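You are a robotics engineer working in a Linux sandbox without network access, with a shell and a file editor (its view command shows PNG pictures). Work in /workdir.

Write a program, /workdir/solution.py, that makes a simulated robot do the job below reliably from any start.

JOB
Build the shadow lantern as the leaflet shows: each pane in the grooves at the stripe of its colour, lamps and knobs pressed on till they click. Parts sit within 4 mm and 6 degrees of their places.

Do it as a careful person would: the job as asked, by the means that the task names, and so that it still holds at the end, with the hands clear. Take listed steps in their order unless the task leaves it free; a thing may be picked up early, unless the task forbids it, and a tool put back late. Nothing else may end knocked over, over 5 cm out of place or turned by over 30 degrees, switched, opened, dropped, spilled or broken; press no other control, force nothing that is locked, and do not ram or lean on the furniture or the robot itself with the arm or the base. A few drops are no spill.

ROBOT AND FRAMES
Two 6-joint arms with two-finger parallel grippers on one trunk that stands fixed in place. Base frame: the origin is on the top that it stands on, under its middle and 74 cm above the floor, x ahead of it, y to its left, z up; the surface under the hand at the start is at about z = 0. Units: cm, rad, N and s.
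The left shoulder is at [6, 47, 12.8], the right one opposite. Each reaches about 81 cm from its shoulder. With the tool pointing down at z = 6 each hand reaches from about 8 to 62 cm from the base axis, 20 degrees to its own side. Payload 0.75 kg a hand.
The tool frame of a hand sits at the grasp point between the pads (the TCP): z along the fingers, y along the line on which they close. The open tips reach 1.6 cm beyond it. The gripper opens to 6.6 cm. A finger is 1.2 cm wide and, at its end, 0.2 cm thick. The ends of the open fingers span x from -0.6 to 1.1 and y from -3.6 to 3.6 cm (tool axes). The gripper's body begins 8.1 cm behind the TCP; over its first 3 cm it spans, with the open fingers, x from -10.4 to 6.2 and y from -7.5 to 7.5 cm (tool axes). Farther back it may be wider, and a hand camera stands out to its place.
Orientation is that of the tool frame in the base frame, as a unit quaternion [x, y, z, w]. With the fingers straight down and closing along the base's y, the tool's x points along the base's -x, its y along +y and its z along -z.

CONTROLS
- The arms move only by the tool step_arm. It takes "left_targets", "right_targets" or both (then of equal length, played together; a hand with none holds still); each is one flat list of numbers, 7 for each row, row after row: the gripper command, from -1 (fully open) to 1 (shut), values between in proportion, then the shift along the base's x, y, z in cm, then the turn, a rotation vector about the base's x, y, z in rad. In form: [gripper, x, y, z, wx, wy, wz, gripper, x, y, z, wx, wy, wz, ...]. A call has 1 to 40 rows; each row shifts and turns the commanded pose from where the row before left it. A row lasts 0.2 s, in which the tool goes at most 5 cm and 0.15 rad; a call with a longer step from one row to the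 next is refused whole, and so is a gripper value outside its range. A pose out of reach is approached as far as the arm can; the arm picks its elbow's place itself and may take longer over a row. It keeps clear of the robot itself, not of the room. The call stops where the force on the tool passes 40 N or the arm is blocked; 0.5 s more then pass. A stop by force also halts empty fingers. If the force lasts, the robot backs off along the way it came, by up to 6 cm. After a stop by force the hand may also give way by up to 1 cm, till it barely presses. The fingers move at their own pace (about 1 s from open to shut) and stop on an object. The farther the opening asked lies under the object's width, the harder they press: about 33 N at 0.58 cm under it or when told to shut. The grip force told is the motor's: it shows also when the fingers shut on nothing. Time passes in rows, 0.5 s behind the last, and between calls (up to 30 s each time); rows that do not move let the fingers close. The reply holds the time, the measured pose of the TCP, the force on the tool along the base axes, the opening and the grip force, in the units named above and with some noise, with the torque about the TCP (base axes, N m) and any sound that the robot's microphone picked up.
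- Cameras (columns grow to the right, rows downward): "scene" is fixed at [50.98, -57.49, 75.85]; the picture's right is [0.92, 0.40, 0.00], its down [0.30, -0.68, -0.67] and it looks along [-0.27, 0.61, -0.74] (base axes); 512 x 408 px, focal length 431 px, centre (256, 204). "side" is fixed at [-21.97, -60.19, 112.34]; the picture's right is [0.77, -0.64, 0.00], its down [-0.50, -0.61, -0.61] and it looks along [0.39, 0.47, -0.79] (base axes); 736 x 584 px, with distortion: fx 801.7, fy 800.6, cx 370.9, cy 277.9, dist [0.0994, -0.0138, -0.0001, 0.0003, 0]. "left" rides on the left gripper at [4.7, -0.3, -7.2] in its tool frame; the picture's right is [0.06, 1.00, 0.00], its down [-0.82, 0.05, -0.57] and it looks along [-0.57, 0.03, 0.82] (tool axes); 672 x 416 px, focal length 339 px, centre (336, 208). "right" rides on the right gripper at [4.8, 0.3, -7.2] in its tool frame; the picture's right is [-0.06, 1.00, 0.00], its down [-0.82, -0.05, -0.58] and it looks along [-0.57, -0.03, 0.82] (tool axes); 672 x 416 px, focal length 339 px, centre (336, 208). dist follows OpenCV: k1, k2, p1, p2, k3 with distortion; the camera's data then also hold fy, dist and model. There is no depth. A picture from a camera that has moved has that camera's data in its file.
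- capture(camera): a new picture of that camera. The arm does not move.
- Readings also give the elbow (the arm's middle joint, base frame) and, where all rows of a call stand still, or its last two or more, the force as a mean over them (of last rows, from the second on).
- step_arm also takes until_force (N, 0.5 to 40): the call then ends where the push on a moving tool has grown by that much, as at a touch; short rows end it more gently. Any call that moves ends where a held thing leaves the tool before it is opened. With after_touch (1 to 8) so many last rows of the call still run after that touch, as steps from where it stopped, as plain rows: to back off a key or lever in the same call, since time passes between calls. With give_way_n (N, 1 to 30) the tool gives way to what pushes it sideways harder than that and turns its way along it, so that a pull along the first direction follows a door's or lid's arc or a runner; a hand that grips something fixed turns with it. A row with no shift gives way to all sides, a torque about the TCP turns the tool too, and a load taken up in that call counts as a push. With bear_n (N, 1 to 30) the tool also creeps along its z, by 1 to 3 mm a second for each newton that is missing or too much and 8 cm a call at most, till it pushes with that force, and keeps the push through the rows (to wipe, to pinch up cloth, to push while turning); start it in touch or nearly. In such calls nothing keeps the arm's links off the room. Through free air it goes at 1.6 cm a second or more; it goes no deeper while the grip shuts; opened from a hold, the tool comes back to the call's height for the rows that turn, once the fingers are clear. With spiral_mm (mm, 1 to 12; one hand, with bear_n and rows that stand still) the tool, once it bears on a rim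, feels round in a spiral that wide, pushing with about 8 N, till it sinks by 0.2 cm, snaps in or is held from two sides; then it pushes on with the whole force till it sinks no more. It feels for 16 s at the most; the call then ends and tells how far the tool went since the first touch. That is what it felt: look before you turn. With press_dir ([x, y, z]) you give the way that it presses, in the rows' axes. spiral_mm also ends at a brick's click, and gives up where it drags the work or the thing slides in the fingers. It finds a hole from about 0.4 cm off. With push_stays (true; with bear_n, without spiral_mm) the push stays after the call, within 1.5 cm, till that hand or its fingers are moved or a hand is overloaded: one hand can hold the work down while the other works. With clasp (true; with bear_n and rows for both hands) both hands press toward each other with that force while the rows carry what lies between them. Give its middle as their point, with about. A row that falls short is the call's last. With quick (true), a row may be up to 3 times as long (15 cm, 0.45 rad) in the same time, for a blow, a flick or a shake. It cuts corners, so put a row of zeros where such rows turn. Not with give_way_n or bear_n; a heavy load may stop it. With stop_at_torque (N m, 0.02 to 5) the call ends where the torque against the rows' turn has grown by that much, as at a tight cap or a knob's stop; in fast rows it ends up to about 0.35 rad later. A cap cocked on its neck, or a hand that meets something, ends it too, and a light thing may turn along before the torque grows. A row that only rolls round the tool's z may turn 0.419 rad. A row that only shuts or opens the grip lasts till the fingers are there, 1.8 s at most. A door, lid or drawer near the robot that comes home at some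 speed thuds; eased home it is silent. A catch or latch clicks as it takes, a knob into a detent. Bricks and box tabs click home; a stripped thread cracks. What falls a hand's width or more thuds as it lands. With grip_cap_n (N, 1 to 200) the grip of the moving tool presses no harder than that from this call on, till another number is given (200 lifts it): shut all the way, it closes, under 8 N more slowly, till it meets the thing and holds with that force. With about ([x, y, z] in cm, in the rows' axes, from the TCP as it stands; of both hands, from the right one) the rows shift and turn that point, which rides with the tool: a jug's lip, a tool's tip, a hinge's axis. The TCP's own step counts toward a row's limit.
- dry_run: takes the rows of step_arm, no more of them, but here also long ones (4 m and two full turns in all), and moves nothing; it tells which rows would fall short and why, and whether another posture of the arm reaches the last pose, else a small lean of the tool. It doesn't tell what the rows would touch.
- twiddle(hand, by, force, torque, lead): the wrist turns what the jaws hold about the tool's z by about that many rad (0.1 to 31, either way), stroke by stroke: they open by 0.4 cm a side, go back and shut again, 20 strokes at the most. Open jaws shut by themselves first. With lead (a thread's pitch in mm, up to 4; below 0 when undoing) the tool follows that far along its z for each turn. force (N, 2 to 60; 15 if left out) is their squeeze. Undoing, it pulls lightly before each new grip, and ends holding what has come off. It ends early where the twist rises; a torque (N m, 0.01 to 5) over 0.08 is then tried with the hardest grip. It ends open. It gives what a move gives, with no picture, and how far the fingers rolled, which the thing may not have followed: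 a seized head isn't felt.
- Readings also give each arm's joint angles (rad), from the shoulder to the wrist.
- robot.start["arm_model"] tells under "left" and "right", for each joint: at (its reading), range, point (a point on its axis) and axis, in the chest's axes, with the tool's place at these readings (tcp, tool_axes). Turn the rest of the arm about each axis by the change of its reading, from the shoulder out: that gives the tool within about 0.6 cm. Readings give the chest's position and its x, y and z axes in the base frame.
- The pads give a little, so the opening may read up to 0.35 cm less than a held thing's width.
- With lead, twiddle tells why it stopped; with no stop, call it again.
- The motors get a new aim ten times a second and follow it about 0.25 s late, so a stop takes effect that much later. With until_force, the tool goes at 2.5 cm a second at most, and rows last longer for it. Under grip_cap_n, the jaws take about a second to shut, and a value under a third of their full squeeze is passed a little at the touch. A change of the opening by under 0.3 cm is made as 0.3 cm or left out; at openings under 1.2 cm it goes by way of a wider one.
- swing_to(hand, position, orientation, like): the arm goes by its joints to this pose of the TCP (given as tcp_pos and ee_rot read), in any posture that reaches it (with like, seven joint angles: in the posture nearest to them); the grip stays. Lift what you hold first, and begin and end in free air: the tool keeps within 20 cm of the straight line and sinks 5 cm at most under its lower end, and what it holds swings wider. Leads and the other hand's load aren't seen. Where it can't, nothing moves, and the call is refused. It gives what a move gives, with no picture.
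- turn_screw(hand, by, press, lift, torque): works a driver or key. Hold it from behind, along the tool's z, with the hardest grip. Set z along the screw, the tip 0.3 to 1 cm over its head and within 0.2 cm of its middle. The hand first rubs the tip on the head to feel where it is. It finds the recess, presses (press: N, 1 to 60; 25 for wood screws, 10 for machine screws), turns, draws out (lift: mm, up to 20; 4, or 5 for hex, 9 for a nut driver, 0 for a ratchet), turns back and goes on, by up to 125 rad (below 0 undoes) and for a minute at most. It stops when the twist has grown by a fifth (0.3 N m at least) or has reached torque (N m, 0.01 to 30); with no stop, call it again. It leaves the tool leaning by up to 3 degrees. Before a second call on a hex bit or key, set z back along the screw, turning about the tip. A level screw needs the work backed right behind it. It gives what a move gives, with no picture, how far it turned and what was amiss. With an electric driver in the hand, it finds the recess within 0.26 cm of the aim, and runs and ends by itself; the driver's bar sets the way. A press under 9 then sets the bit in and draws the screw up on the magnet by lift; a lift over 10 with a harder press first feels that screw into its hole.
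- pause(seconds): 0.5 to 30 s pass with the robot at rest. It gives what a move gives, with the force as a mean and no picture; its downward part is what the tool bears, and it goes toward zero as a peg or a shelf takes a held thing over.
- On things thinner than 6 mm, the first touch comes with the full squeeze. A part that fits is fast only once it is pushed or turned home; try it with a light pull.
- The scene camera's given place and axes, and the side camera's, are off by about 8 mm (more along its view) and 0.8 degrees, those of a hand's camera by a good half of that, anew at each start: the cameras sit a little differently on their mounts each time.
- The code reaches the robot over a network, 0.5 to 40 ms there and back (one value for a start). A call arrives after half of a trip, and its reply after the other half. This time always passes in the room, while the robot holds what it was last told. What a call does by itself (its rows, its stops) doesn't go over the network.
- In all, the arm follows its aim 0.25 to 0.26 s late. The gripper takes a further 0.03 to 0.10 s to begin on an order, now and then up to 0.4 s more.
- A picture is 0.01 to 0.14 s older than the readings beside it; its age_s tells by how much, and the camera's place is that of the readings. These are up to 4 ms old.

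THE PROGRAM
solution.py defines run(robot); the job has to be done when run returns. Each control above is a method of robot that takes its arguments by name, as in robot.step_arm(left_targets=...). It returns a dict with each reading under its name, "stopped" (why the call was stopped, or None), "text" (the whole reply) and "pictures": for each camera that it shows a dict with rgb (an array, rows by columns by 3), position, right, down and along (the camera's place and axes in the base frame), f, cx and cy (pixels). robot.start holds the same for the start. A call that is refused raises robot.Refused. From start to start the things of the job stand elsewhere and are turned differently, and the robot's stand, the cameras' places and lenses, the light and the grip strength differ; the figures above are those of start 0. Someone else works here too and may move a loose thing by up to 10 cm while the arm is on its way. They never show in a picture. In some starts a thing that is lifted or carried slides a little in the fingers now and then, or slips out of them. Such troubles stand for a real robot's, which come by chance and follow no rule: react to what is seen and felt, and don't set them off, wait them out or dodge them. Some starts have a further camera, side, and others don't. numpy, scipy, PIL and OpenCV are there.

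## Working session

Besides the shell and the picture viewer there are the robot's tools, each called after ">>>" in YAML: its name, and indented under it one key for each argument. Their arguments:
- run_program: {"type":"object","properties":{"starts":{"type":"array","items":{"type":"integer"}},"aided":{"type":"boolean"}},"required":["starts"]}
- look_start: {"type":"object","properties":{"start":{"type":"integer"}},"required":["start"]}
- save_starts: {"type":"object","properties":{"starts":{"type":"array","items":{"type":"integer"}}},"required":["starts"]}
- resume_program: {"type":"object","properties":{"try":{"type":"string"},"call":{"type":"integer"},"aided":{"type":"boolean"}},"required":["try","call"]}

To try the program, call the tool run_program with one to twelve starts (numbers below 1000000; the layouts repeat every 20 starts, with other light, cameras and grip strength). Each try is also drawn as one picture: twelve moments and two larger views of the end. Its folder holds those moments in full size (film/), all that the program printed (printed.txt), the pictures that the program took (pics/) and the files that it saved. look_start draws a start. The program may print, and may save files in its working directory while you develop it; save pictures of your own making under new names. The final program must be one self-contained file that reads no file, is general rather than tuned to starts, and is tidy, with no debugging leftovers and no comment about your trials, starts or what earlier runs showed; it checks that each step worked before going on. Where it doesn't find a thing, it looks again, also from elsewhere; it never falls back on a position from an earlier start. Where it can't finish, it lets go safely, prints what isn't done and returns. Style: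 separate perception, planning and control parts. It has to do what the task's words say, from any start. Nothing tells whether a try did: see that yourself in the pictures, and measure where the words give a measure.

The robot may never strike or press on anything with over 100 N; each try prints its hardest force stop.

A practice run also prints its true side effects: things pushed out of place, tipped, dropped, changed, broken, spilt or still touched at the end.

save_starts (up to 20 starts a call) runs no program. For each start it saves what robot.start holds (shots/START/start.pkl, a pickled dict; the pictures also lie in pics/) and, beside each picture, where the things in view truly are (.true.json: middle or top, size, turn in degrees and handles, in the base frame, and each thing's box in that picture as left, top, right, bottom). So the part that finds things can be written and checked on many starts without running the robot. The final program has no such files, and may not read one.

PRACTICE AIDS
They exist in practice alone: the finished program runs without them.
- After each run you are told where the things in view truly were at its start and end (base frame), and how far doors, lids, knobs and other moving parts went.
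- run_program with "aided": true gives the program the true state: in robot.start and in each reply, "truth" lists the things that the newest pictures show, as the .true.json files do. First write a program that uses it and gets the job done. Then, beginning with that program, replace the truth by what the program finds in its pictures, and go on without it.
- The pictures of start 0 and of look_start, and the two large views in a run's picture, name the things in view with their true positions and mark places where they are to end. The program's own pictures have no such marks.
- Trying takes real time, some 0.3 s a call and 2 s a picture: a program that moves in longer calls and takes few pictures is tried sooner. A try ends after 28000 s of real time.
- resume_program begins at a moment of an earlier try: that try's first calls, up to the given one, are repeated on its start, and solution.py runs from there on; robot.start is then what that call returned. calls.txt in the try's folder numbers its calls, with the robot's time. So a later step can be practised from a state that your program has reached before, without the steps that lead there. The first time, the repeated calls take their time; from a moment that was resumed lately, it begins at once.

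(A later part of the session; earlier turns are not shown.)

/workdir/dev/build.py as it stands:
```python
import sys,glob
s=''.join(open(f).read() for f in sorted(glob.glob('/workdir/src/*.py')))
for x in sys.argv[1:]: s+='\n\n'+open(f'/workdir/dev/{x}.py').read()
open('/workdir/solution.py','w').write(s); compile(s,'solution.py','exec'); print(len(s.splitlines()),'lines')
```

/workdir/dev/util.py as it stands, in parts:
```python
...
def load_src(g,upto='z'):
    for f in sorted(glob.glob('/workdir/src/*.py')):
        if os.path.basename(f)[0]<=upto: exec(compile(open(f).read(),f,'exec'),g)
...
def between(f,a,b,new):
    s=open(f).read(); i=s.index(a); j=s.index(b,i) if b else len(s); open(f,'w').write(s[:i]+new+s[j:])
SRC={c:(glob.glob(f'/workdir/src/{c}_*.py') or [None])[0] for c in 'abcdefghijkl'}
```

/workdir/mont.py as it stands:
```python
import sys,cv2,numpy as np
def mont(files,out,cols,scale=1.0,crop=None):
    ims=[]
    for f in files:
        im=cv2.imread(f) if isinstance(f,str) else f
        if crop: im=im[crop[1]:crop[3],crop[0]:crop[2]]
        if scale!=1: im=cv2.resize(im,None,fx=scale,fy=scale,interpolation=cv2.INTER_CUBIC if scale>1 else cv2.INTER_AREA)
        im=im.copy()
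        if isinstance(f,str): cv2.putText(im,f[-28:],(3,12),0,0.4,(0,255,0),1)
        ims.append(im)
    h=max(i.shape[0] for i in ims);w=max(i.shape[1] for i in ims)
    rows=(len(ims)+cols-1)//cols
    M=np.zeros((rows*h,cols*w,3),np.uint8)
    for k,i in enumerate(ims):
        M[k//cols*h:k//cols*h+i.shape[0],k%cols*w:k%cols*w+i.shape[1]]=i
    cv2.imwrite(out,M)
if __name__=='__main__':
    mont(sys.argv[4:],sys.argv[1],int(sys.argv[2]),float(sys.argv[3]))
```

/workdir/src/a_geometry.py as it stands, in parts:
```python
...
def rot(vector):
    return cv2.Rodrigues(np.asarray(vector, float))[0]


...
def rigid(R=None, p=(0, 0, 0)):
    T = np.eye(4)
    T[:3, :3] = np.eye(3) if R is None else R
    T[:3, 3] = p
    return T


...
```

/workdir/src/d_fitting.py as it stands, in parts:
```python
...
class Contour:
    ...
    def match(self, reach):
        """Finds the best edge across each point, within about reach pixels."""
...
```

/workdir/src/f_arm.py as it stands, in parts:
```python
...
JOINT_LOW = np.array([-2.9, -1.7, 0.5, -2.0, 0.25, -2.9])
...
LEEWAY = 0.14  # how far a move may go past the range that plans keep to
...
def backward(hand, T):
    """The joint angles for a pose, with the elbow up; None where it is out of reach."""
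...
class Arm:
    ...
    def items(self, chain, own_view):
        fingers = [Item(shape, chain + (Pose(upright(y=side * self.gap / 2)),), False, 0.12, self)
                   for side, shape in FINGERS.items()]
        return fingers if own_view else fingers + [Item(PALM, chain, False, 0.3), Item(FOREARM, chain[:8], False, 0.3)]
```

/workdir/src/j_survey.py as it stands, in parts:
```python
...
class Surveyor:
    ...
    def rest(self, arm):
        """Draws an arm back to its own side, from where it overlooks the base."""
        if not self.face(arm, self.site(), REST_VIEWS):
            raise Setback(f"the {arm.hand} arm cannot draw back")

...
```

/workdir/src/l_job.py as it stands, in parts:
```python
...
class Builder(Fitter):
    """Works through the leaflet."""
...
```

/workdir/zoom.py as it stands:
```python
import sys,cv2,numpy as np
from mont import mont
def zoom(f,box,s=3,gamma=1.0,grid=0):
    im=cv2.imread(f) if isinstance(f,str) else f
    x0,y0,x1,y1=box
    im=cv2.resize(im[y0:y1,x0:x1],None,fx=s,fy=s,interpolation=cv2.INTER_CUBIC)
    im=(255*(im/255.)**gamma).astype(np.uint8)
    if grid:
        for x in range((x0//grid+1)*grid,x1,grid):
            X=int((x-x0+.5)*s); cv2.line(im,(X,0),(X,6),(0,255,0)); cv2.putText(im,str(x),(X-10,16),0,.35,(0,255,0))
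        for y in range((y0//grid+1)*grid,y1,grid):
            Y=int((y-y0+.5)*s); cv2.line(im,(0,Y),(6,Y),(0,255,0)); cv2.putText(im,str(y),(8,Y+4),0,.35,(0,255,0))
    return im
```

>>> run_program:
  starts: [931,929,1011,1009,1005,1007,1019,1002,1015,1012]

```text
start 931: the program ran to its end; ended at 1344 s after 681 calls; force stops 0; side effects: none; picture: runs/049_start931/film.png
truly, at the start (base frame, cm): lantern base middle [22.1, -0.6, 1.9], turned -98.0 degrees; bamboo spindle middle [36.3, -30.2, 7.2], turned -92.0 degrees; picture drum middle [27.3, -29.9, 3.9], turned -92.0 degrees; vane wheel middle [18.3, -28.7, 1.7], turned -92.0 degrees; lantern post middle [39.4, 29.5, 8.2], turned -92.0 degrees; lantern post middle [39.1, 24.5, 8.2], turned -92.0 degrees; lantern post middle [38.9, 19.5, 8.2], turned -92.0 degrees; lantern post middle [38.7, 14.5, 8.2], turned -92.0 degrees; red lantern pane middle [24.5, -18.4, 6.1], turned -92.0 degrees; yellow lantern pane middle [29.5, -18.5, 6.1], turned -92.0 degrees; red lantern pane middle [34.5, -18.6, 6.1], turned -92.0 degrees; yellow lantern pane middle [39.5, -18.8, 6.1], turned -92.0 degrees; lantern top frame middle [23.8, 18.0, 1.6], turned -92.0 degrees; little lamp middle [17.7, -14.2, 1.8], turned -92.0 degrees; little lamp middle [17.6, -18.7, 1.8], turned -92.0 degrees; gold knob middle [18.4, 31.4, 1.7], turned -92.0 degrees
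truly, at the end (base frame, cm): lantern base middle [22.1, -0.6, 1.9], turned -98.0 degrees; bamboo spindle middle [22.1, -0.6, 7.1], turned -46.0 degrees; picture drum middle [22.1, -0.6, 8.5], turned -50.0 degrees; vane wheel middle [22.1, -0.6, 12.5], turned -110.0 degrees; lantern post middle [26.3, -6.1, 8.1], turned 173.0 degrees; lantern post middle [18.0, 4.9, 8.1], turned 172.0 degrees; lantern post middle [27.6, 3.5, 8.1], turned -98.0 degrees; lantern post middle [16.6, -4.8, 8.1], turned -98.0 degrees; red lantern pane middle [27.0, -1.3, 7.8], turned -98.0 degrees; yellow lantern pane middle [22.8, 4.2, 7.8], turned -8.0 degrees; red lantern pane middle [17.2, 0.0, 7.8], turned -98.0 degrees; yellow lantern pane middle [21.4, -5.4, 7.8], turned 172.0 degrees; lantern top frame middle [22.1, -0.6, 13.8], turned -98.0 degrees; little lamp middle [21.9, -2.3, 4.2], turned -48.0 degrees; little lamp middle [22.3, 1.1, 4.2], turned -49.0 degrees; gold knob middle [27.6, 3.5, 15.5], turned -90.0 degrees
time 2610.883334159851

start 929: the program ran to its end; ended at 1365 s after 683 calls; force stops 0; side effects: none; picture: runs/049_start929/film.png
truly, at the start (base frame, cm): lantern base middle [24.5, -5.0, 1.9], turned -8.0 degrees; bamboo spindle middle [42.0, -34.5, 7.2], turned -90.0 degrees; picture drum middle [33.0, -34.5, 3.9], turned -90.0 degrees; vane wheel middle [24.0, -33.5, 1.7], turned -90.0 degrees; lantern post middle [44.5, 25.0, 8.2], turned -90.0 degrees; lantern post middle [44.5, 20.0, 8.2], turned -90.0 degrees; lantern post middle [44.5, 15.0, 8.2], turned -90.0 degrees; lantern post middle [44.5, 10.0, 8.2], turned -90.0 degrees; red lantern pane middle [29.9, -23.0, 6.1], turned -90.0 degrees; yellow lantern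 pane middle [34.9, -23.0, 6.1], turned -90.0 degrees; red lantern pane middle [39.9, -23.0, 6.1], turned -90.0 degrees; yellow lantern pane middle [44.9, -23.0, 6.1], turned -90.0 degrees; lantern top frame middle [29.5, 12.8, 1.6], turned -90.0 degrees; little lamp middle [23.0, -19.0, 1.8], turned -90.0 degrees; little lamp middle [23.0, -23.5, 1.8], turned -90.0 degrees; gold knob middle [23.5, 26.0, 1.7], turned -90.0 degrees
truly, at the end (base frame, cm): lantern base middle [24.5, -5.0, 1.9], turned -8.0 degrees; bamboo spindle middle [24.5, -5.0, 7.1], turned -34.0 degrees; picture drum middle [24.5, -5.0, 8.5], turned -38.0 degrees; vane wheel middle [24.5, -5.0, 12.5], turned 7.0 degrees; lantern post middle [28.7, -10.5, 8.1], turned 172.0 degrees; lantern post middle [19.0, -9.2, 8.1], turned 172.0 degrees; lantern post middle [30.1, -0.8, 8.1], turned -98.0 degrees; lantern post middle [20.4, 0.6, 8.1], turned 172.0 degrees; red lantern pane middle [25.3, -0.1, 7.8], turned 171.0 degrees; yellow lantern pane middle [29.4, -5.7, 7.8], turned -98.0 degrees; red lantern pane middle [23.9, -9.8, 7.8], turned 172.0 degrees; yellow lantern pane middle [19.7, -4.3, 7.8], turned -98.0 degrees; lantern top frame middle [24.5, -5.0, 13.8], turned -8.0 degrees; little lamp middle [26.2, -5.2, 4.2], turned -58.0 degrees; little lamp middle [22.8, -4.7, 4.2], turned -77.0 degrees; gold knob middle [30.1, -0.8, 15.5], turned -118.0 degrees
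time 2647.620779275894

start 1011: the program ran to its end; ended at 1420 s after 714 calls; force stops 0; side effects: none; picture: runs/049_start1011/film.png
truly, at the start (base frame, cm): lantern base middle [22.1, -0.6, 1.9], turned -98.0 degrees; bamboo spindle middle [36.3, -30.2, 7.2], turned -92.0 degrees; picture drum middle [27.3, -30.0, 3.9], turned -92.0 degrees; vane wheel middle [18.3, -28.7, 1.7], turned -92.0 degrees; lantern post middle [39.4, 29.5, 8.2], turned -92.0 degrees; lantern post middle [39.1, 24.5, 8.2], turned -92.0 degrees; lantern post middle [38.9, 19.5, 8.2], turned -92.0 degrees; lantern post middle [38.7, 14.5, 8.2], turned -92.0 degrees; red lantern pane middle [24.5, -18.4, 6.1], turned -92.0 degrees; yellow lantern pane middle [29.5, -18.5, 6.1], turned -92.0 degrees; red lantern pane middle [34.5, -18.6, 6.1], turned -92.0 degrees; yellow lantern pane middle [39.5, -18.8, 6.1], turned -92.0 degrees; lantern top frame middle [23.8, 17.9, 1.6], turned -92.0 degrees; little lamp middle [17.7, -14.2, 1.8], turned -92.0 degrees; little lamp middle [17.6, -18.7, 1.8], turned -92.0 degrees; gold knob middle [18.4, 31.4, 1.7], turned -92.0 degrees
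truly, at the end (base frame, cm): lantern base middle [22.1, -0.6, 1.9], turned -98.0 degrees; bamboo spindle middle [22.1, -0.6, 7.1], turned -46.0 degrees; picture drum middle [22.1, -0.6, 8.5], turned -49.0 degrees; vane wheel middle [22.1, -0.5, 12.5], turned 171.0 degrees; lantern post middle [18.0, 4.9, 8.1], turned 172.0 degrees; lantern post middle [27.7, 3.6, 8.1], turned -98.0 degrees; lantern post middle [16.6, -4.8, 8.1], turned -98.0 degrees; lantern post middle [26.3, -6.1, 8.1], turned -98.0 degrees; red lantern pane middle [27.0, -1.3, 7.8], turned -98.0 degrees; yellow lantern pane middle [22.9, 4.3, 7.8], turned -8.0 degrees; red lantern pane middle [17.3, 0.0, 7.8], turned -98.0 degrees; yellow lantern pane middle [21.4, -5.4, 7.8], turned 172.0 degrees; lantern top frame middle [22.2, -0.6, 13.8], turned -98.0 degrees; little lamp middle [21.9, -2.3, 4.2], turned -49.0 degrees; little lamp middle [22.4, 1.2, 4.2], turned -48.0 degrees; gold knob middle [27.7, 3.6, 15.5], turned -109.0 degrees
time 2722.919470310211

start 1009: the program ran to its end; ended at 1395 s after 688 calls; force stops 0; side effects: none; picture: runs/049_start1009/film.png
truly, at the start (base frame, cm): lantern base middle [24.5, -5.0, 1.9], turned -8.0 degrees; bamboo spindle middle [42.0, -34.5, 7.2], turned -90.0 degrees; picture drum middle [33.0, -34.5, 3.9], turned -90.0 degrees; vane wheel middle [24.0, -33.5, 1.7], turned -90.0 degrees; lantern post middle [44.5, 25.0, 8.2], turned -90.0 degrees; lantern post middle [44.5, 20.0, 8.2], turned -90.0 degrees; lantern post middle [44.5, 15.0, 8.2], turned -90.0 degrees; lantern post middle [44.5, 10.0, 8.2], turned -90.0 degrees; red lantern pane middle [29.9, -23.0, 6.1], turned -90.0 degrees; yellow lantern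 pane middle [34.9, -23.0, 6.1], turned -90.0 degrees; red lantern pane middle [39.9, -23.0, 6.1], turned -90.0 degrees; yellow lantern pane middle [44.9, -23.0, 6.1], turned -90.0 degrees; lantern top frame middle [29.5, 12.8, 1.6], turned -90.0 degrees; little lamp middle [23.0, -19.0, 1.8], turned -90.0 degrees; little lamp middle [23.0, -23.5, 1.8], turned -90.0 degrees; gold knob middle [23.5, 26.0, 1.7], turned -90.0 degrees
truly, at the end (base frame, cm): lantern base middle [24.5, -5.1, 1.9], turned -8.0 degrees; bamboo spindle middle [24.5, -5.1, 7.1], turned -35.0 degrees; picture drum middle [24.5, -5.1, 8.5], turned -33.0 degrees; vane wheel middle [24.6, -5.0, 12.5], turned 2.0 degrees; lantern post middle [28.7, -10.6, 8.1], turned 172.0 degrees; lantern post middle [19.0, -9.3, 8.1], turned 173.0 degrees; lantern post middle [30.0, -0.9, 8.1], turned -98.0 degrees; lantern post middle [20.3, 0.4, 8.1], turned 172.0 degrees; red lantern pane middle [25.1, -0.2, 7.8], turned 173.0 degrees; yellow lantern pane middle [29.4, -5.7, 7.8], turned -98.0 degrees; red lantern pane middle [23.8, -9.9, 7.8], turned 173.0 degrees; yellow lantern pane middle [19.7, -4.5, 7.8], turned -98.0 degrees; lantern top frame middle [24.5, -5.1, 13.8], turned -98.0 degrees; little lamp middle [26.2, -5.3, 4.2], turned -57.0 degrees; little lamp middle [22.8, -4.8, 4.2], turned -77.0 degrees; gold knob middle [30.0, -0.9, 15.5], turned -115.0 degrees
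time 2731.8135302066803

start 1005: the program ran to its end; ended at 1395 s after 696 calls; force stops 0; side effects: none; picture: runs/049_start1005/film.png
truly, at the start (base frame, cm): lantern base middle [20.4, -4.9, 1.9], turned -89.0 degrees; bamboo spindle middle [37.1, -34.8, 7.2], turned -89.0 degrees; picture drum middle [28.1, -35.0, 3.9], turned -89.0 degrees; vane wheel middle [19.1, -34.1, 1.7], turned -89.0 degrees; lantern post middle [39.5, 25.0, 8.2], turned -90.0 degrees; lantern post middle [39.5, 20.0, 8.2], turned -90.0 degrees; lantern post middle [39.5, 15.0, 8.2], turned -90.0 degrees; lantern post middle [39.5, 10.0, 8.2], turned -90.0 degrees; red lantern pane middle [24.8, -23.5, 6.1], turned -89.0 degrees; yellow lantern pane middle [29.8, -23.4, 6.1], turned -89.0 degrees; red lantern pane middle [34.8, -23.3, 6.1], turned -89.0 degrees; yellow lantern pane middle [39.8, -23.2, 6.1], turned -89.0 degrees; lantern top frame middle [24.5, 12.8, 1.6], turned -90.0 degrees; little lamp middle [17.8, -19.7, 1.8], turned -89.0 degrees; little lamp middle [17.9, -24.2, 1.8], turned -89.0 degrees; gold knob middle [18.5, 26.0, 1.7], turned -90.0 degrees
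truly, at the end (base frame, cm): lantern base middle [20.4, -4.9, 1.9], turned -88.0 degrees; bamboo spindle middle [20.4, -4.9, 7.1], turned -36.0 degrees; picture drum middle [20.4, -4.9, 8.5], turned -57.0 degrees; vane wheel middle [20.5, -4.9, 12.5], turned 3.0 degrees; lantern post middle [25.4, -9.7, 8.1], turned -179.0 degrees; lantern post middle [15.4, -0.2, 8.1], turned -178.0 degrees; lantern post middle [25.2, 0.1, 8.1], turned -89.0 degrees; lantern post middle [15.6, -9.9, 8.1], turned -88.0 degrees; red lantern pane middle [25.3, -4.8, 7.8], turned -88.0 degrees; yellow lantern pane middle [20.3, 0.0, 7.8], turned -179.0 degrees; red lantern pane middle [15.6, -5.1, 7.8], turned -88.0 degrees; yellow lantern pane middle [20.5, -9.7, 7.8], turned -179.0 degrees; lantern top frame middle [20.4, -5.0, 13.8], turned -89.0 degrees; little lamp middle [20.4, -6.7, 4.2], turned -36.0 degrees; little lamp middle [20.3, -3.2, 4.2], turned -37.0 degrees; gold knob middle [15.6, -9.9, 15.5], turned -118.0 degrees
time 2709.4377267360687

start 1007: the program ran to its end; ended at 1362 s after 701 calls; force stops 0; side effects: none; picture: runs/049_start1007/film.png
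truly, at the start (base frame, cm): lantern base middle [25.9, -4.1, 1.9], turned -85.0 degrees; bamboo spindle middle [37.0, -34.5, 7.2], turned -90.0 degrees; picture drum middle [28.0, -34.5, 3.9], turned -90.0 degrees; vane wheel middle [19.0, -33.5, 1.7], turned -90.0 degrees; lantern post middle [39.5, 25.0, 8.2], turned -90.0 degrees; lantern post middle [39.5, 20.0, 8.2], turned -90.0 degrees; lantern post middle [39.5, 15.0, 8.2], turned -90.0 degrees; lantern post middle [39.5, 10.0, 8.2], turned -90.0 degrees; red lantern pane middle [24.9, -23.0, 6.1], turned -90.0 degrees; yellow lantern pane middle [29.9, -23.0, 6.1], turned -90.0 degrees; red lantern pane middle [34.9, -23.0, 6.1], turned -90.0 degrees; yellow lantern pane middle [39.9, -23.0, 6.1], turned -90.0 degrees; lantern top frame middle [24.5, 12.8, 1.6], turned -90.0 degrees; little lamp middle [18.0, -19.0, 1.8], turned -90.0 degrees; little lamp middle [18.0, -23.5, 1.8], turned -90.0 degrees; gold knob middle [18.5, 26.0, 1.7], turned -90.0 degrees
truly, at the end (base frame, cm): lantern base middle [25.9, -4.1, 1.9], turned -85.0 degrees; bamboo spindle middle [25.9, -4.1, 7.1], turned -53.0 degrees; picture drum middle [25.9, -4.2, 8.5], turned -56.0 degrees; vane wheel middle [25.9, -4.1, 12.5], turned 4.0 degrees; lantern post middle [31.2, -8.6, 8.1], turned -175.0 degrees; lantern post middle [20.6, 0.3, 8.1], turned -175.0 degrees; lantern post middle [30.4, 1.2, 8.1], turned -85.0 degrees; lantern post middle [21.5, -9.5, 8.1], turned -85.0 degrees; red lantern pane middle [30.8, -3.8, 7.8], turned -85.0 degrees; yellow lantern pane middle [25.5, 0.8, 7.8], turned -175.0 degrees; red lantern pane middle [21.0, -4.6, 7.8], turned -85.0 degrees; yellow lantern pane middle [26.4, -9.0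, 7.8], turned -175.0 degrees; lantern top frame middle [25.9, -4.1, 13.8], turned -85.0 degrees; little lamp middle [25.8, -2.4, 4.2], turned -34.0 degrees; little lamp middle [26.1, -5.9, 4.2], turned -36.0 degrees; gold knob middle [20.7, 0.3, 15.5], turned -96.0 degrees
time 2649.4097468852997

start 1019: the program ran to its end; ended at 1369 s after 693 calls; force stops 0; side effects: none; picture: runs/049_start1019/film.png
truly, at the start (base frame, cm): lantern base middle [31.0, -0.2, 1.9], turned 94.0 degrees; bamboo spindle middle [36.9, -30.6, 7.2], turned -87.0 degrees; picture drum middle [27.9, -31.1, 3.9], turned -87.0 degrees; vane wheel middle [18.8, -30.5, 1.7], turned -87.0 degrees; lantern post middle [39.5, 30.0, 8.2], turned -90.0 degrees; lantern post middle [39.5, 25.0, 8.2], turned -90.0 degrees; lantern post middle [39.5, 20.0, 8.2], turned -90.0 degrees; lantern post middle [39.5, 15.0, 8.2], turned -90.0 degrees; red lantern pane middle [24.2, -19.7, 6.1], turned -87.0 degrees; yellow lantern pane middle [29.2, -19.5, 6.1], turned -87.0 degrees; red lantern pane middle [34.2, -19.2, 6.1], turned -87.0 degrees; yellow lantern pane middle [39.2, -19.0, 6.1], turned -87.0 degrees; lantern top frame middle [24.5, 17.8, 1.6], turned -90.0 degrees; little lamp middle [17.1, -16.1, 1.8], turned -87.0 degrees; little lamp middle [17.3, -20.6, 1.8], turned -87.0 degrees; gold knob middle [18.5, 31.0, 1.7], turned -90.0 degrees
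truly, at the end (base frame, cm): lantern base middle [31.0, -0.2, 1.9], turned 94.0 degrees; bamboo spindle middle [31.0, -0.2, 7.1], turned -35.0 degrees; picture drum middle [31.0, -0.2, 8.5], turned -55.0 degrees; vane wheel middle [31.0, -0.2, 12.5], turned -94.0 degrees; lantern post middle [36.2, -4.7, 8.1], turned -176.0 degrees; lantern post middle [25.8, 4.4, 8.1], turned -176.0 degrees; lantern post middle [35.6, 5.0, 8.1], turned -86.0 degrees; lantern post middle [26.4, -5.4, 8.1], turned -86.0 degrees; red lantern pane middle [35.9, 0.1, 7.8], turned -86.0 degrees; yellow lantern pane middle [31.3, -5.0, 7.8], turned -176.0 degrees; red lantern pane middle [26.2, -0.6, 7.8], turned -86.0 degrees; yellow lantern pane middle [30.7, 4.7, 7.8], turned -176.0 degrees; lantern top frame middle [31.0, -0.2, 13.8], turned -86.0 degrees; little lamp middle [30.9, 1.6, 4.2], turned -34.0 degrees; little lamp middle [31.1, -1.9, 4.2], turned -33.0 degrees; gold knob middle [25.8, 4.3, 15.5], turned -98.0 degrees
time 2610.652209043503

start 1002: the program ran to its end; ended at 1386 s after 697 calls; force stops 0; side effects: none; picture: runs/049_start1002/film.png
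truly, at the start (base frame, cm): lantern base middle [25.2, -3.9, 1.9], turned -95.0 degrees; bamboo spindle middle [37.0, -34.5, 7.2], turned -90.0 degrees; picture drum middle [28.0, -34.5, 3.9], turned -90.0 degrees; vane wheel middle [19.0, -33.5, 1.7], turned -90.0 degrees; lantern post middle [39.5, 25.0, 8.2], turned -90.0 degrees; lantern post middle [39.5, 20.0, 8.2], turned -90.0 degrees; lantern post middle [39.5, 15.0, 8.2], turned -90.0 degrees; lantern post middle [39.5, 10.0, 8.2], turned -90.0 degrees; red lantern pane middle [24.9, -23.0, 6.1], turned -90.0 degrees; yellow lantern pane middle [29.9, -23.0, 6.1], turned -90.0 degrees; red lantern pane middle [34.9, -23.0, 6.1], turned -90.0 degrees; yellow lantern pane middle [39.9, -23.0, 6.1], turned -90.0 degrees; lantern top frame middle [24.5, 12.8, 1.6], turned -90.0 degrees; little lamp middle [18.0, -19.0, 1.8], turned -90.0 degrees; little lamp middle [18.0, -23.5, 1.8], turned -90.0 degrees; gold knob middle [18.5, 26.0, 1.7], turned -90.0 degrees
truly, at the end (base frame, cm): lantern base middle [25.2, -3.9, 1.9], turned -95.0 degrees; bamboo spindle middle [25.2, -3.9, 7.1], turned -41.0 degrees; picture drum middle [25.3, -3.9, 8.5], turned -64.0 degrees; vane wheel middle [25.3, -3.9, 12.5], turned 0.0 degrees; lantern post middle [29.6, -9.2, 8.1], turned 175.0 degrees; lantern post middle [20.8, 1.4, 8.1], turned 175.0 degrees; lantern post middle [30.5, 0.6, 8.1], turned -95.0 degrees; lantern post middle [19.9, -8.4, 8.1], turned -95.0 degrees; red lantern pane middle [30.1, -4.4, 7.8], turned -95.0 degrees; yellow lantern pane middle [25.6, 1.0, 7.8], turned 175.0 degrees; red lantern pane middle [20.3, -3.5, 7.8], turned -95.0 degrees; yellow lantern pane middle [24.8, -8.8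, 7.8], turned 175.0 degrees; lantern top frame middle [25.2, -3.9, 13.8], turned -5.0 degrees; little lamp middle [25.1, -5.7, 4.2], turned -44.0 degrees; little lamp middle [25.4, -2.2, 4.2], turned -44.0 degrees; gold knob middle [20.8, 1.4, 15.5], turned -105.0 degrees
time 2691.1217663288116

start 1015: the program ran to its end; ended at 1419 s after 696 calls; force stops 0; side effects: none; picture: runs/049_start1015/film.png
truly, at the start (base frame, cm): lantern base middle [19.3, -4.7, 1.9], turned -96.0 degrees; bamboo spindle middle [37.0, -34.5, 7.2], turned -90.0 degrees; picture drum middle [28.0, -34.5, 3.9], turned -90.0 degrees; vane wheel middle [19.0, -33.5, 1.7], turned -90.0 degrees; lantern post middle [39.5, 25.0, 8.2], turned -90.0 degrees; lantern post middle [39.5, 20.0, 8.2], turned -90.0 degrees; lantern post middle [39.5, 15.0, 8.2], turned -90.0 degrees; lantern post middle [39.5, 10.0, 8.2], turned -90.0 degrees; red lantern pane middle [24.9, -23.0, 6.1], turned -90.0 degrees; yellow lantern pane middle [29.9, -23.0, 6.1], turned -90.0 degrees; red lantern pane middle [34.9, -23.0, 6.1], turned -90.0 degrees; yellow lantern pane middle [39.9, -23.0, 6.1], turned -90.0 degrees; lantern top frame middle [24.5, 12.8, 1.6], turned -90.0 degrees; little lamp middle [18.0, -19.0, 1.8], turned -90.0 degrees; little lamp middle [18.0, -23.5, 1.8], turned -90.0 degrees; gold knob middle [18.5, 26.0, 1.7], turned -90.0 degrees
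truly, at the end (base frame, cm): lantern base middle [19.3, -4.8, 1.9], turned -96.0 degrees; bamboo spindle middle [19.3, -4.8, 7.1], turned -42.0 degrees; picture drum middle [19.3, -4.8, 8.5], turned -46.0 degrees; vane wheel middle [19.3, -4.7, 12.5], turned -6.0 degrees; lantern post middle [23.7, -10.2, 8.1], turned 174.0 degrees; lantern post middle [14.9, 0.6, 8.1], turned 174.0 degrees; lantern post middle [24.7, -0.4, 8.1], turned -96.0 degrees; lantern post middle [13.9, -9.2, 8.1], turned -96.0 degrees; red lantern pane middle [24.2, -5.3, 7.8], turned -96.0 degrees; yellow lantern pane middle [19.8, 0.1, 7.8], turned 174.0 degrees; red lantern pane middle [14.5, -4.3, 7.8], turned -96.0 degrees; yellow lantern pane middle [18.8, -9.6, 7.8], turned 174.0 degrees; lantern top frame middle [19.3, -4.8, 13.8], turned -96.0 degrees; little lamp middle [19.1, -6.5, 4.2], turned -46.0 degrees; little lamp middle [19.5, -3.0, 4.2], turned -46.0 degrees; gold knob middle [24.7, -0.4, 15.5], turned -107.0 degrees
time 2694.5189640522003

start 1012: the program ran to its end; ended at 1402 s after 694 calls; force stops 0; side effects: none; picture: runs/049_start1012/film.png
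truly, at the start (base frame, cm): lantern base middle [28.1, -4.3, 1.9], turned -102.0 degrees; bamboo spindle middle [37.0, -34.5, 7.2], turned -90.0 degrees; picture drum middle [28.0, -34.5, 3.9], turned -90.0 degrees; vane wheel middle [19.0, -33.5, 1.7], turned -90.0 degrees; lantern post middle [39.7, 25.1, 8.2], turned -90.0 degrees; lantern post middle [39.6, 20.1, 8.2], turned -90.0 degrees; lantern post middle [39.6, 15.1, 8.2], turned -90.0 degrees; lantern post middle [39.6, 10.1, 8.2], turned -90.0 degrees; red lantern pane middle [24.9, -23.0, 6.1], turned -90.0 degrees; yellow lantern pane middle [29.9, -23.0, 6.1], turned -90.0 degrees; red lantern pane middle [34.9, -23.0, 6.1], turned -90.0 degrees; yellow lantern pane middle [39.9, -23.0, 6.1], turned -90.0 degrees; lantern top frame middle [24.6, 13.0, 1.6], turned -90.0 degrees; little lamp middle [18.0, -19.0, 1.8], turned -90.0 degrees; little lamp middle [18.0, -23.5, 1.8], turned -90.0 degrees; gold knob middle [18.7, 26.2, 1.7], turned -90.0 degrees
truly, at the end (base frame, cm): lantern base middle [28.1, -4.3, 1.9], turned -102.0 degrees; bamboo spindle middle [28.1, -4.3, 7.1], turned -49.0 degrees; picture drum middle [28.1, -4.3, 8.5], turned -51.0 degrees; vane wheel middle [28.1, -4.3, 12.5], turned -92.0 degrees; lantern post middle [31.9, -10.1, 8.1], turned 169.0 degrees; lantern post middle [22.3, -8.1, 8.1], turned 169.0 degrees; lantern post middle [24.3, 1.5, 8.1], turned 168.0 degrees; lantern post middle [33.9, -0.5, 8.1], turned -102.0 degrees; red lantern pane middle [32.9, -5.2, 7.8], turned -102.0 degrees; yellow lantern pane middle [27.1, -9.1, 7.8], turned 168.0 degrees; red lantern pane middle [23.3, -3.3, 7.8], turned -102.0 degrees; yellow lantern pane middle [29.1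, 0.5, 7.8], turned -11.0 degrees; lantern top frame middle [28.1, -4.3, 13.8], turned -102.0 degrees; little lamp middle [28.4, -2.6, 4.2], turned -52.0 degrees; little lamp middle [27.7, -6.0, 4.2], turned -50.0 degrees; gold knob middle [24.3, 1.5, 15.5], turned -91.0 degrees
time 2659.691281080246
```

```bash
cd /workdir; for r in runs/049*; do echo "== $r: $(grep -h '^Setback\|^Not fin\|^The lantern\|Traceback' $r/out.txt | tr '\n' ' ') pecks $(grep -c ' peck ' $r/out.txt) jumps $(grep -c 'jump!' $r/out.txt) noway $(grep -c 'no way' $r/out.txt)"; grep -h "text \[" $r/out.txt | grep -v "heard: snap" | cut -c1-200; done; cat dev/ends.py; dev/p dev/ends.py 049
```

```text
== runs/049_start1002: The lantern is built.  pecks 21 jumps 1 noway 0
== runs/049_start1005: The lantern is built.  pecks 24 jumps 0 noway 0
== runs/049_start1007: The lantern is built.  pecks 20 jumps 1 noway 3
== runs/049_start1009: The lantern is built.  pecks 18 jumps 1 noway 1
== runs/049_start1011: The lantern is built.  pecks 25 jumps 1 noway 1
== runs/049_start1012: Setback: the red pane does not seem to sit right. The lantern is built.  pecks 19 jumps 2 noway 0
== runs/049_start1015: The lantern is built.  pecks 19 jumps 3 noway 2
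== runs/049_start1019: The lantern is built.  pecks 24 jumps 0 noway 0
== runs/049_start929: The lantern is built.  pecks 20 jumps 3 noway 0
== runs/049_start931: Setback: the right arm was stopped (stopped in row 18 (right hand): the arm was blocked; the commanded pose is now the measured one). Setback: the right arm was stopped (stopped in row 26 (right hand): the arm was blocked; the commanded pose is now the measured one). The lantern is built.  pecks 21 jumps 0 noway 0
      text ['stopped in row 18 (right hand): the arm was blocked; the commanded pose is now the measured one']
      text ['stopped in row 26 (right hand): the arm was blocked; the commanded pose is now the measured one']
from util import *
ims=[]
for d in sorted(glob.glob(f'/workdir/runs/{sys.argv[1]}_*')):
    f=sorted(glob.glob(d+'/film/*.png'))[-1]; im=cv2.imread(f); h,w=im.shape[:2]
    im=cv2.resize(im[int(h*.14):int(h*.86),int(w*.2):int(w*.9)],(440,360),interpolation=cv2.INTER_CUBIC); cv2.putText(im,d[-3:],(5,20),0,.7,(255,255,255),2); ims.append(im)
mont(ims,'v/a.png',4)
```

View /workdir/v/a.png

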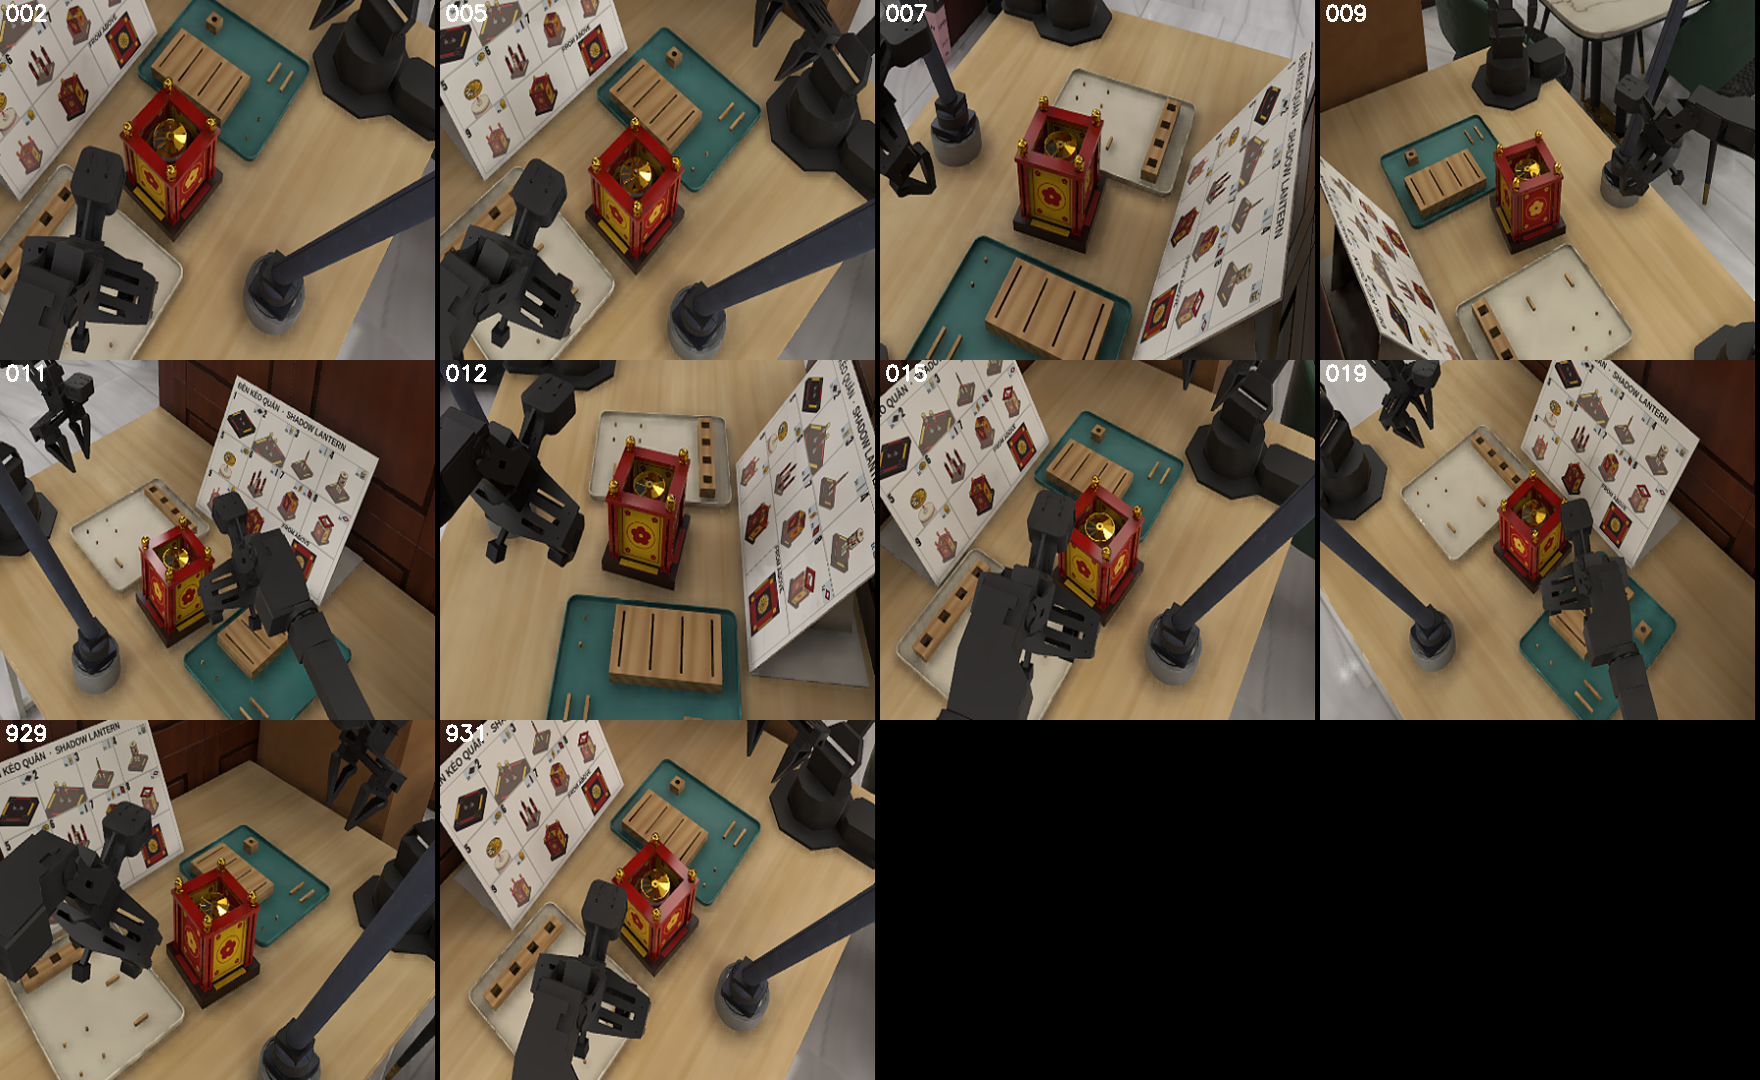

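```bash
cd /workdir && dev/p - <<'EOF'
from util import *
load_src(globals())
st,log=pickle.load(open('runs/049_start931/log.pkl','rb'))
print(st['right_joint angles'],st['right_tcp_pos'],st['right_elbow']); print(st['arm_model']['right'])
for n,nm,kw,r in log[:12]:
    if nm=='capture': continue
    print(n,nm,{k:(np.round(v,3) if k!='hand' else v) for k,v in kw.items() if 'targets' not in k},len(kw.get('right_targets',[]))//7,'->',r['right_joint angles'],r['right_tcp_pos'],r['right_ft_force'],r['stopped'])
    if nm=='swing_to' and kw['hand']=='right':
        print('   ',[l for l in r['text'].split('\n') if not re.match('left_|right_|chest|clock',l)])
        T=rigid(Rotation.from_quat(kw['orientation']).as_matrix(),kw['position'])
    if kw.get('right_targets') and n<9:
        for i,row in enumerate(np.reshape(kw['right_targets'],(-1,7))):
            T=rigid(rot(row[4:])@T[:3,:3],T[:3,3]+row[1:4])
            if i%3==0: print('      ',i+1,backward('right',T))
EOF
```

```text
[0.988, 0.88, 0.0, 0.195, 0.002, 2.079, 0.983] [35.22, -2.73, 21.63] [20.8, -24.51, 27.29]
{'at': [0.98716, 0.87947, 0.0, 0.19635, 0.0014, 2.07904, 0.98297], 'range': [[-3.05433, 3.05433], [-1.81514, 1.22173], [0.0, 0.0], [0.03491, 3.10669], [-3.05433, 3.05433], [-1.8326, 2.19911], [-3.05433, 3.05433]], 'point': [[6.0, -47.0, -4.8], [6.0, -47.0, 0.0], [6.0, -47.0, 0.0], [20.83, -24.55, 14.54], [30.52, -9.86, 24.05], [35.37, -2.52, 28.8], [35.29, -2.63, 18.33]], 'axis': [[0.0, 0.0, 1.0], [-0.8345, 0.551, 0.0], [0.0, 0.0, 0.0], [-0.8345, 0.551, 0.0], [0.4849, 0.7343, 0.4751], [-0.8348, 0.5505, 0.0012], [-0.0082, -0.0103, -0.9999]], 'slides': [False, False, False, False, False, False, False], 'tcp': [35.22, -2.72, 8.83], 'tool_axes': [[-1.0, -0.004, 0.0074], [-0.0041, 0.9999, -0.0103], [-0.0074,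 -0.0103, -0.9999]]}
1 swing_to {'hand': 'left', 'position': array([30.812, 28.309, 29.213]), 'orientation': array([ 0.001,  1.   , -0.001,  0.002]), 'like': array([ 0.646, -0.145,  0.   ,  1.52 , -0.   ,  1.762,  0.644])} 0 -> [0.988, 0.885, 0.0, 0.185, 0.002, 2.082, 0.983] [35.23, -2.71, 21.62] [0.4, 0.2, -1.2] None
2 step_arm {} 0 -> [0.988, 0.885, 0.0, 0.187, 0.002, 2.082, 0.983] [35.23, -2.71, 21.59] [0.3, -0.4, -0.5] None
3 swing_to {'hand': 'right', 'position': array([35.104, -2.89 , 22.312]), 'orientation': array([-0.002,  1.   ,  0.003,  0.001]), 'like': array([0.987, 0.787, 0.   , 0.353, 0.001, 1.995, 0.983])} 0 -> [0.988, 0.942, 0.0, 0.063, 0.002, 2.143, 0.983] [35.15, -2.81, 21.75] [0.7, 2.8, 1.9] None
    []
4 step_arm {} 18 -> [1.143, 0.833, 0.0, 0.052, 0.005, 2.204, 0.003] [26.86, -1.05, 27.64] [-1.8, -3.1, -3.6] stopped in row 18 (right hand): the arm was blocked; the commanded pose is now the measured one
       1 [0.991 0.794 0.316 0.002 2.013 0.97 ]
       4 [1.013 0.791 0.259 0.002 2.06  0.834]
       7 [1.053 0.563 0.602 0.001 1.921 0.581]
       10 [1.099 0.306 0.989 0.001 1.763 0.294]
       13 [1.134 0.106 1.29  0.001 1.641 0.072]
       16 [ 1.147  0.031  1.403  0.001  1.595 -0.011]
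5 swing_to {'hand': 'right', 'position': array([26.768, -1.232, 28.43 ]), 'orientation': array([-0.54 ,  0.841,  0.021,  0.029]), 'like': array([1.143, 0.668, 0.   , 0.353, 0.005, 2.049, 0.003])} 0 -> [1.143, 0.829, 0.0, 0.056, 0.002, 2.204, 0.003] [26.89, -1.13, 27.77] [1.1, 3.3, 4.5] None
    ['stops so far: 1']
6 step_arm {} 26 -> [1.134, 0.595, 0.0, 0.03, 0.016, 2.213, -0.005] [24.92, -5.88, 39.61] [1.2, 1.4, 1.9] stopped in row 26 (right hand): the arm was blocked; the commanded pose is now the measured one
       1 [ 1.14   0.671  0.327  0.005  2.063 -0.001]
       4 [ 1.14   0.704  0.196  0.006  2.134 -0.002]
       7 [ 1.138  0.504  0.465  0.007  2.009 -0.005]
       10 [ 1.136  0.233  0.831  0.008  1.838 -0.009]
       13 [ 1.134 -0.068  1.238  0.01   1.647 -0.014]
       16 [ 1.132 -0.354  1.625  0.012  1.467 -0.019]
       19 [ 1.131 -0.582  1.931  0.013  1.323 -0.023]
       22 [ 1.13  -0.715  2.112  0.014  1.239 -0.025]
       25 [ 1.129 -0.742  2.147  0.014  1.222 -0.025]
7 swing_to {'hand': 'right', 'position': array([24.739, -6.203, 40.366]), 'orientation': array([-0.536,  0.829,  0.092,  0.133]), 'like': array([ 1.134,  0.418,  0.   ,  0.353,  0.016,  2.047, -0.005])} 0 -> [1.134, 0.578, 0.0, 0.054, 0.016, 2.203, -0.005] [24.89, -6.0, 39.83] [0.8, 2.2, 3.7] None
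    ['stops so far: 2']
8 step_arm {} 26 -> [1.14, -0.73, 0.0, 2.145, 0.0, 1.229, -0.01] [15.88, -25.56, 26.19] [-0.3, -1.3, 0.9] None
       1 [ 1.131  0.42   0.329  0.011  2.06  -0.01 ]
       4 [ 1.131  0.469  0.198  0.012  2.132 -0.01 ]
       7 [ 1.131  0.303  0.463  0.011  2.008 -0.012]
       10 [ 1.13   0.076  0.83   0.01   1.837 -0.015]
       13 [ 1.13  -0.177  1.237  0.009  1.647 -0.018]
       16 [ 1.13  -0.417  1.624  0.008  1.466 -0.021]
       19 [ 1.13  -0.608  1.931  0.007  1.323 -0.023]
       22 [ 1.129 -0.72   2.112  0.007  1.239 -0.025]
       25 [ 1.129 -0.742  2.147  0.007  1.222 -0.025]
9 step_arm {} 12 -> [1.14, 0.059, 0.0, 1.41, 0.009, 1.599, -0.016] [22.12, -11.47, 25.5] [-0.9, -2.6, -1.9] None
11 step_arm {} 19 -> [0.698, 0.077, 0.0, 1.51, 0.386, 1.492, -1.442] [31.4, -15.85, 23.33] [-0.1, 0.4, -1.0] None
```

```bash
cd /workdir && dev/p - <<'EOF'
from util import *
between(SRC['i'],'        A straight elbow is bent','        self.adrift, aim = False','''        A nearly straight elbow could fold either way, so it is bent farther than the wrong way allows.
        """
        q = self.arm.q + self.sag
        if q[2] < JOINT_LOW[2] - LEEWAY:
            q += (0.8 - q[2]) * np.array([0, -0.6, 1, 0, -0.4, 0])
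''')
EOF
sed -n '/def _anchor/,/def _play/p' src/i_drive.py
cat > dev/x_first.py <<'EOF'
@experiment
def run(robot):
    job=Builder(robot)
    for arm in job.drives: job.rest(arm)
    for n,nm,kw,r in robot.log: print(n,nm,r['right_joint angles'],r['right_tcp_pos'],r['stopped'])
EOF
python3 dev/build.py harness x_first; grep -n -B8 -A12 "Setback" runs/049_start1012/out.txt | cut -c1-330
```

```text
    def _anchor(self):
        """Rows only add to the robot's own aim, so where that is not known, it is set outright to where the arm is.

        A nearly straight elbow could fold either way, so it is bent farther than the wrong way allows.
        """
        q = self.arm.q + self.sag
        if q[2] < JOINT_LOW[2] - LEEWAY:
            q += (0.8 - q[2]) * np.array([0, -0.6, 1, 0, -0.4, 0])
        self.adrift, aim = False, forward(self.hand, q)
        self._call(self.robot.swing_to, hand=self.hand, position=aim[:3, 3].tolist(),
                   orientation=Rotation.from_matrix(aim[:3, :3]).as_quat().tolist(),
                   like=np.insert(q * MIRROR[self.hand], 2, 0).tolist())
        self.aim = aim

    def _play(self, legs, free, slack=True):
2455 lines
255-      sink 7.65 [  0.8   0.9 -75.9   0.3  -0.4   0.9] F 0.2
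256-      sink 8.59 [ -0.2   0.1 -84.2   0.4   0.9   0.5] F -0.3
257-      sink 9.42 [  0.1   0.1 -94.5   0.9   0.   -1.4] F -0.4
258-      sink 10.45 [   0.2    0.2 -104.9    2.2   -1.8   -3.2] F 0.4
259-      sink 11.22 [   2.2    1.5 -106.6   10.5   -8.2   -1.4] F 11.9
260-      sink 11.37 [   2.3    1.6 -106.7   16.2   -8.5   -1. ] F 12.3
261-      jump! 16/12      jump 2/73  spot left right red pane [[0.94, 99.0], [0.59, 84.0], [0.96, 75.0], [1.0, 15.0], [0.87, 123.0], [0.91, 208.0], [0.0, 0.0], [0.0, 0.0], [0.88, 209.0], [0.93, 105.0], [0.94, 59.0], [0.7, 120.0]] [33.245 -5.483  7.309]
262-  confirm [ 0.59 84.  ] [-0.106 -0.566 -0.444 -0.007 -0.006  0.015]
263:Setback: the red pane does not seem to sit right.
264-!! the red pane does not seem to sit right call 417
265-      jump -0/68  spot right base [[0.99, 197.0], [0.65, 27.0], [0.71, 51.0], [1.0, 7.0], [0.97, 153.0], [0.82, 126.0], [0.67, 7.0], [0.0, 0.0], [0.61, 68.0], [0.92, 112.0], [0.93, 144.0], [0.87, 131.0]] [28.606 -4.027  1.98 ]
266-      jump 3/8      jump 0/61      jump 0/60  spot right red pane [[1.0, 187.0], [0.02, 20.0], [0.96, 54.0], [0.83, 6.0], [0.92, 133.0], [0.86, 90.0], [0.0, 0.0], [0.0, 0.0], [0.96, 77.0], [0.67, 6.0], [0.96, 192.0], [0.85, 134.0]] [33.456 -5.003  7.826]
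267-      jump -1/55  spot right red pane [[0.95, 68.0], [0.98, 82.0], [0.97, 47.0], [1.0, 5.0], [0.94, 127.0], [0.79, 127.0], [0.0, 0.0], [0.0, 0.0], [0.75, 45.0], [0.78, 99.0], [0.97, 30.0], [0.88, 170.0]] [33.471 -4.968  7.771]
268-      jump -0/94  spot left right red pane [[0.97, 283.0], [0.96, 67.0], [0.91, 103.0], [0.88, 8.0], [0.95, 82.0], [0.86, 116.0], [0.83, 6.0], [0.0, 0.0], [0.85, 119.0], [0.97, 229.0], [0.94, 246.0], [0.82, 197.0]] [33.474 -4.973  7.75 ]
269-  confirm [ 0.96 67.  ] [ 0.047  0.039 -0.003 -0.002  0.    -0.003]
270-  == done call 432 clock 898.8 true [] mine [33.474 -4.973  7.75 ] base [] [28.607 -4.028 -0.008] drag [ 3. 10.  8.  4.  3.  3.]
271-red pane right tilt 5 cost 0.8 [0.   4.91 2.4 ]
272-  spot right red pane [[1.0, 62.0], [0.99, 101.0], [1.0, 32.0]] [ 35.493 -22.864   6.012]
273-  grasp error [-0.056 -0.075  0.07   0.001 -0.    -0.002]  gap 0.2 error [-0.024 -0.094  0.071  0.002  0.001 -0.003]
274-      jump 1/54  spot left base [[0.96, 163.0], [1.0, 19.0], [0.89, 76.0], [1.0, 4.0], [0.8, 5.0], [0.89, 57.0], [0.0, 0.0], [0.0, 0.0], [0.92, 94.0], [0.98, 173.0], [0.92, 154.0], [0.67, 35.0]] [28.556 -3.998  1.976]
275-  look right [[0.98, 31.0], [1.0, 40.0], [0.91, 22.0], [0.0, 0.0]] doubt 0.548 grip [ 0.023 -0.002 -0.073 -0.    -0.004  0.001] off [-3.   1.7 41.2  8.3 -0.8 -5.8]
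```

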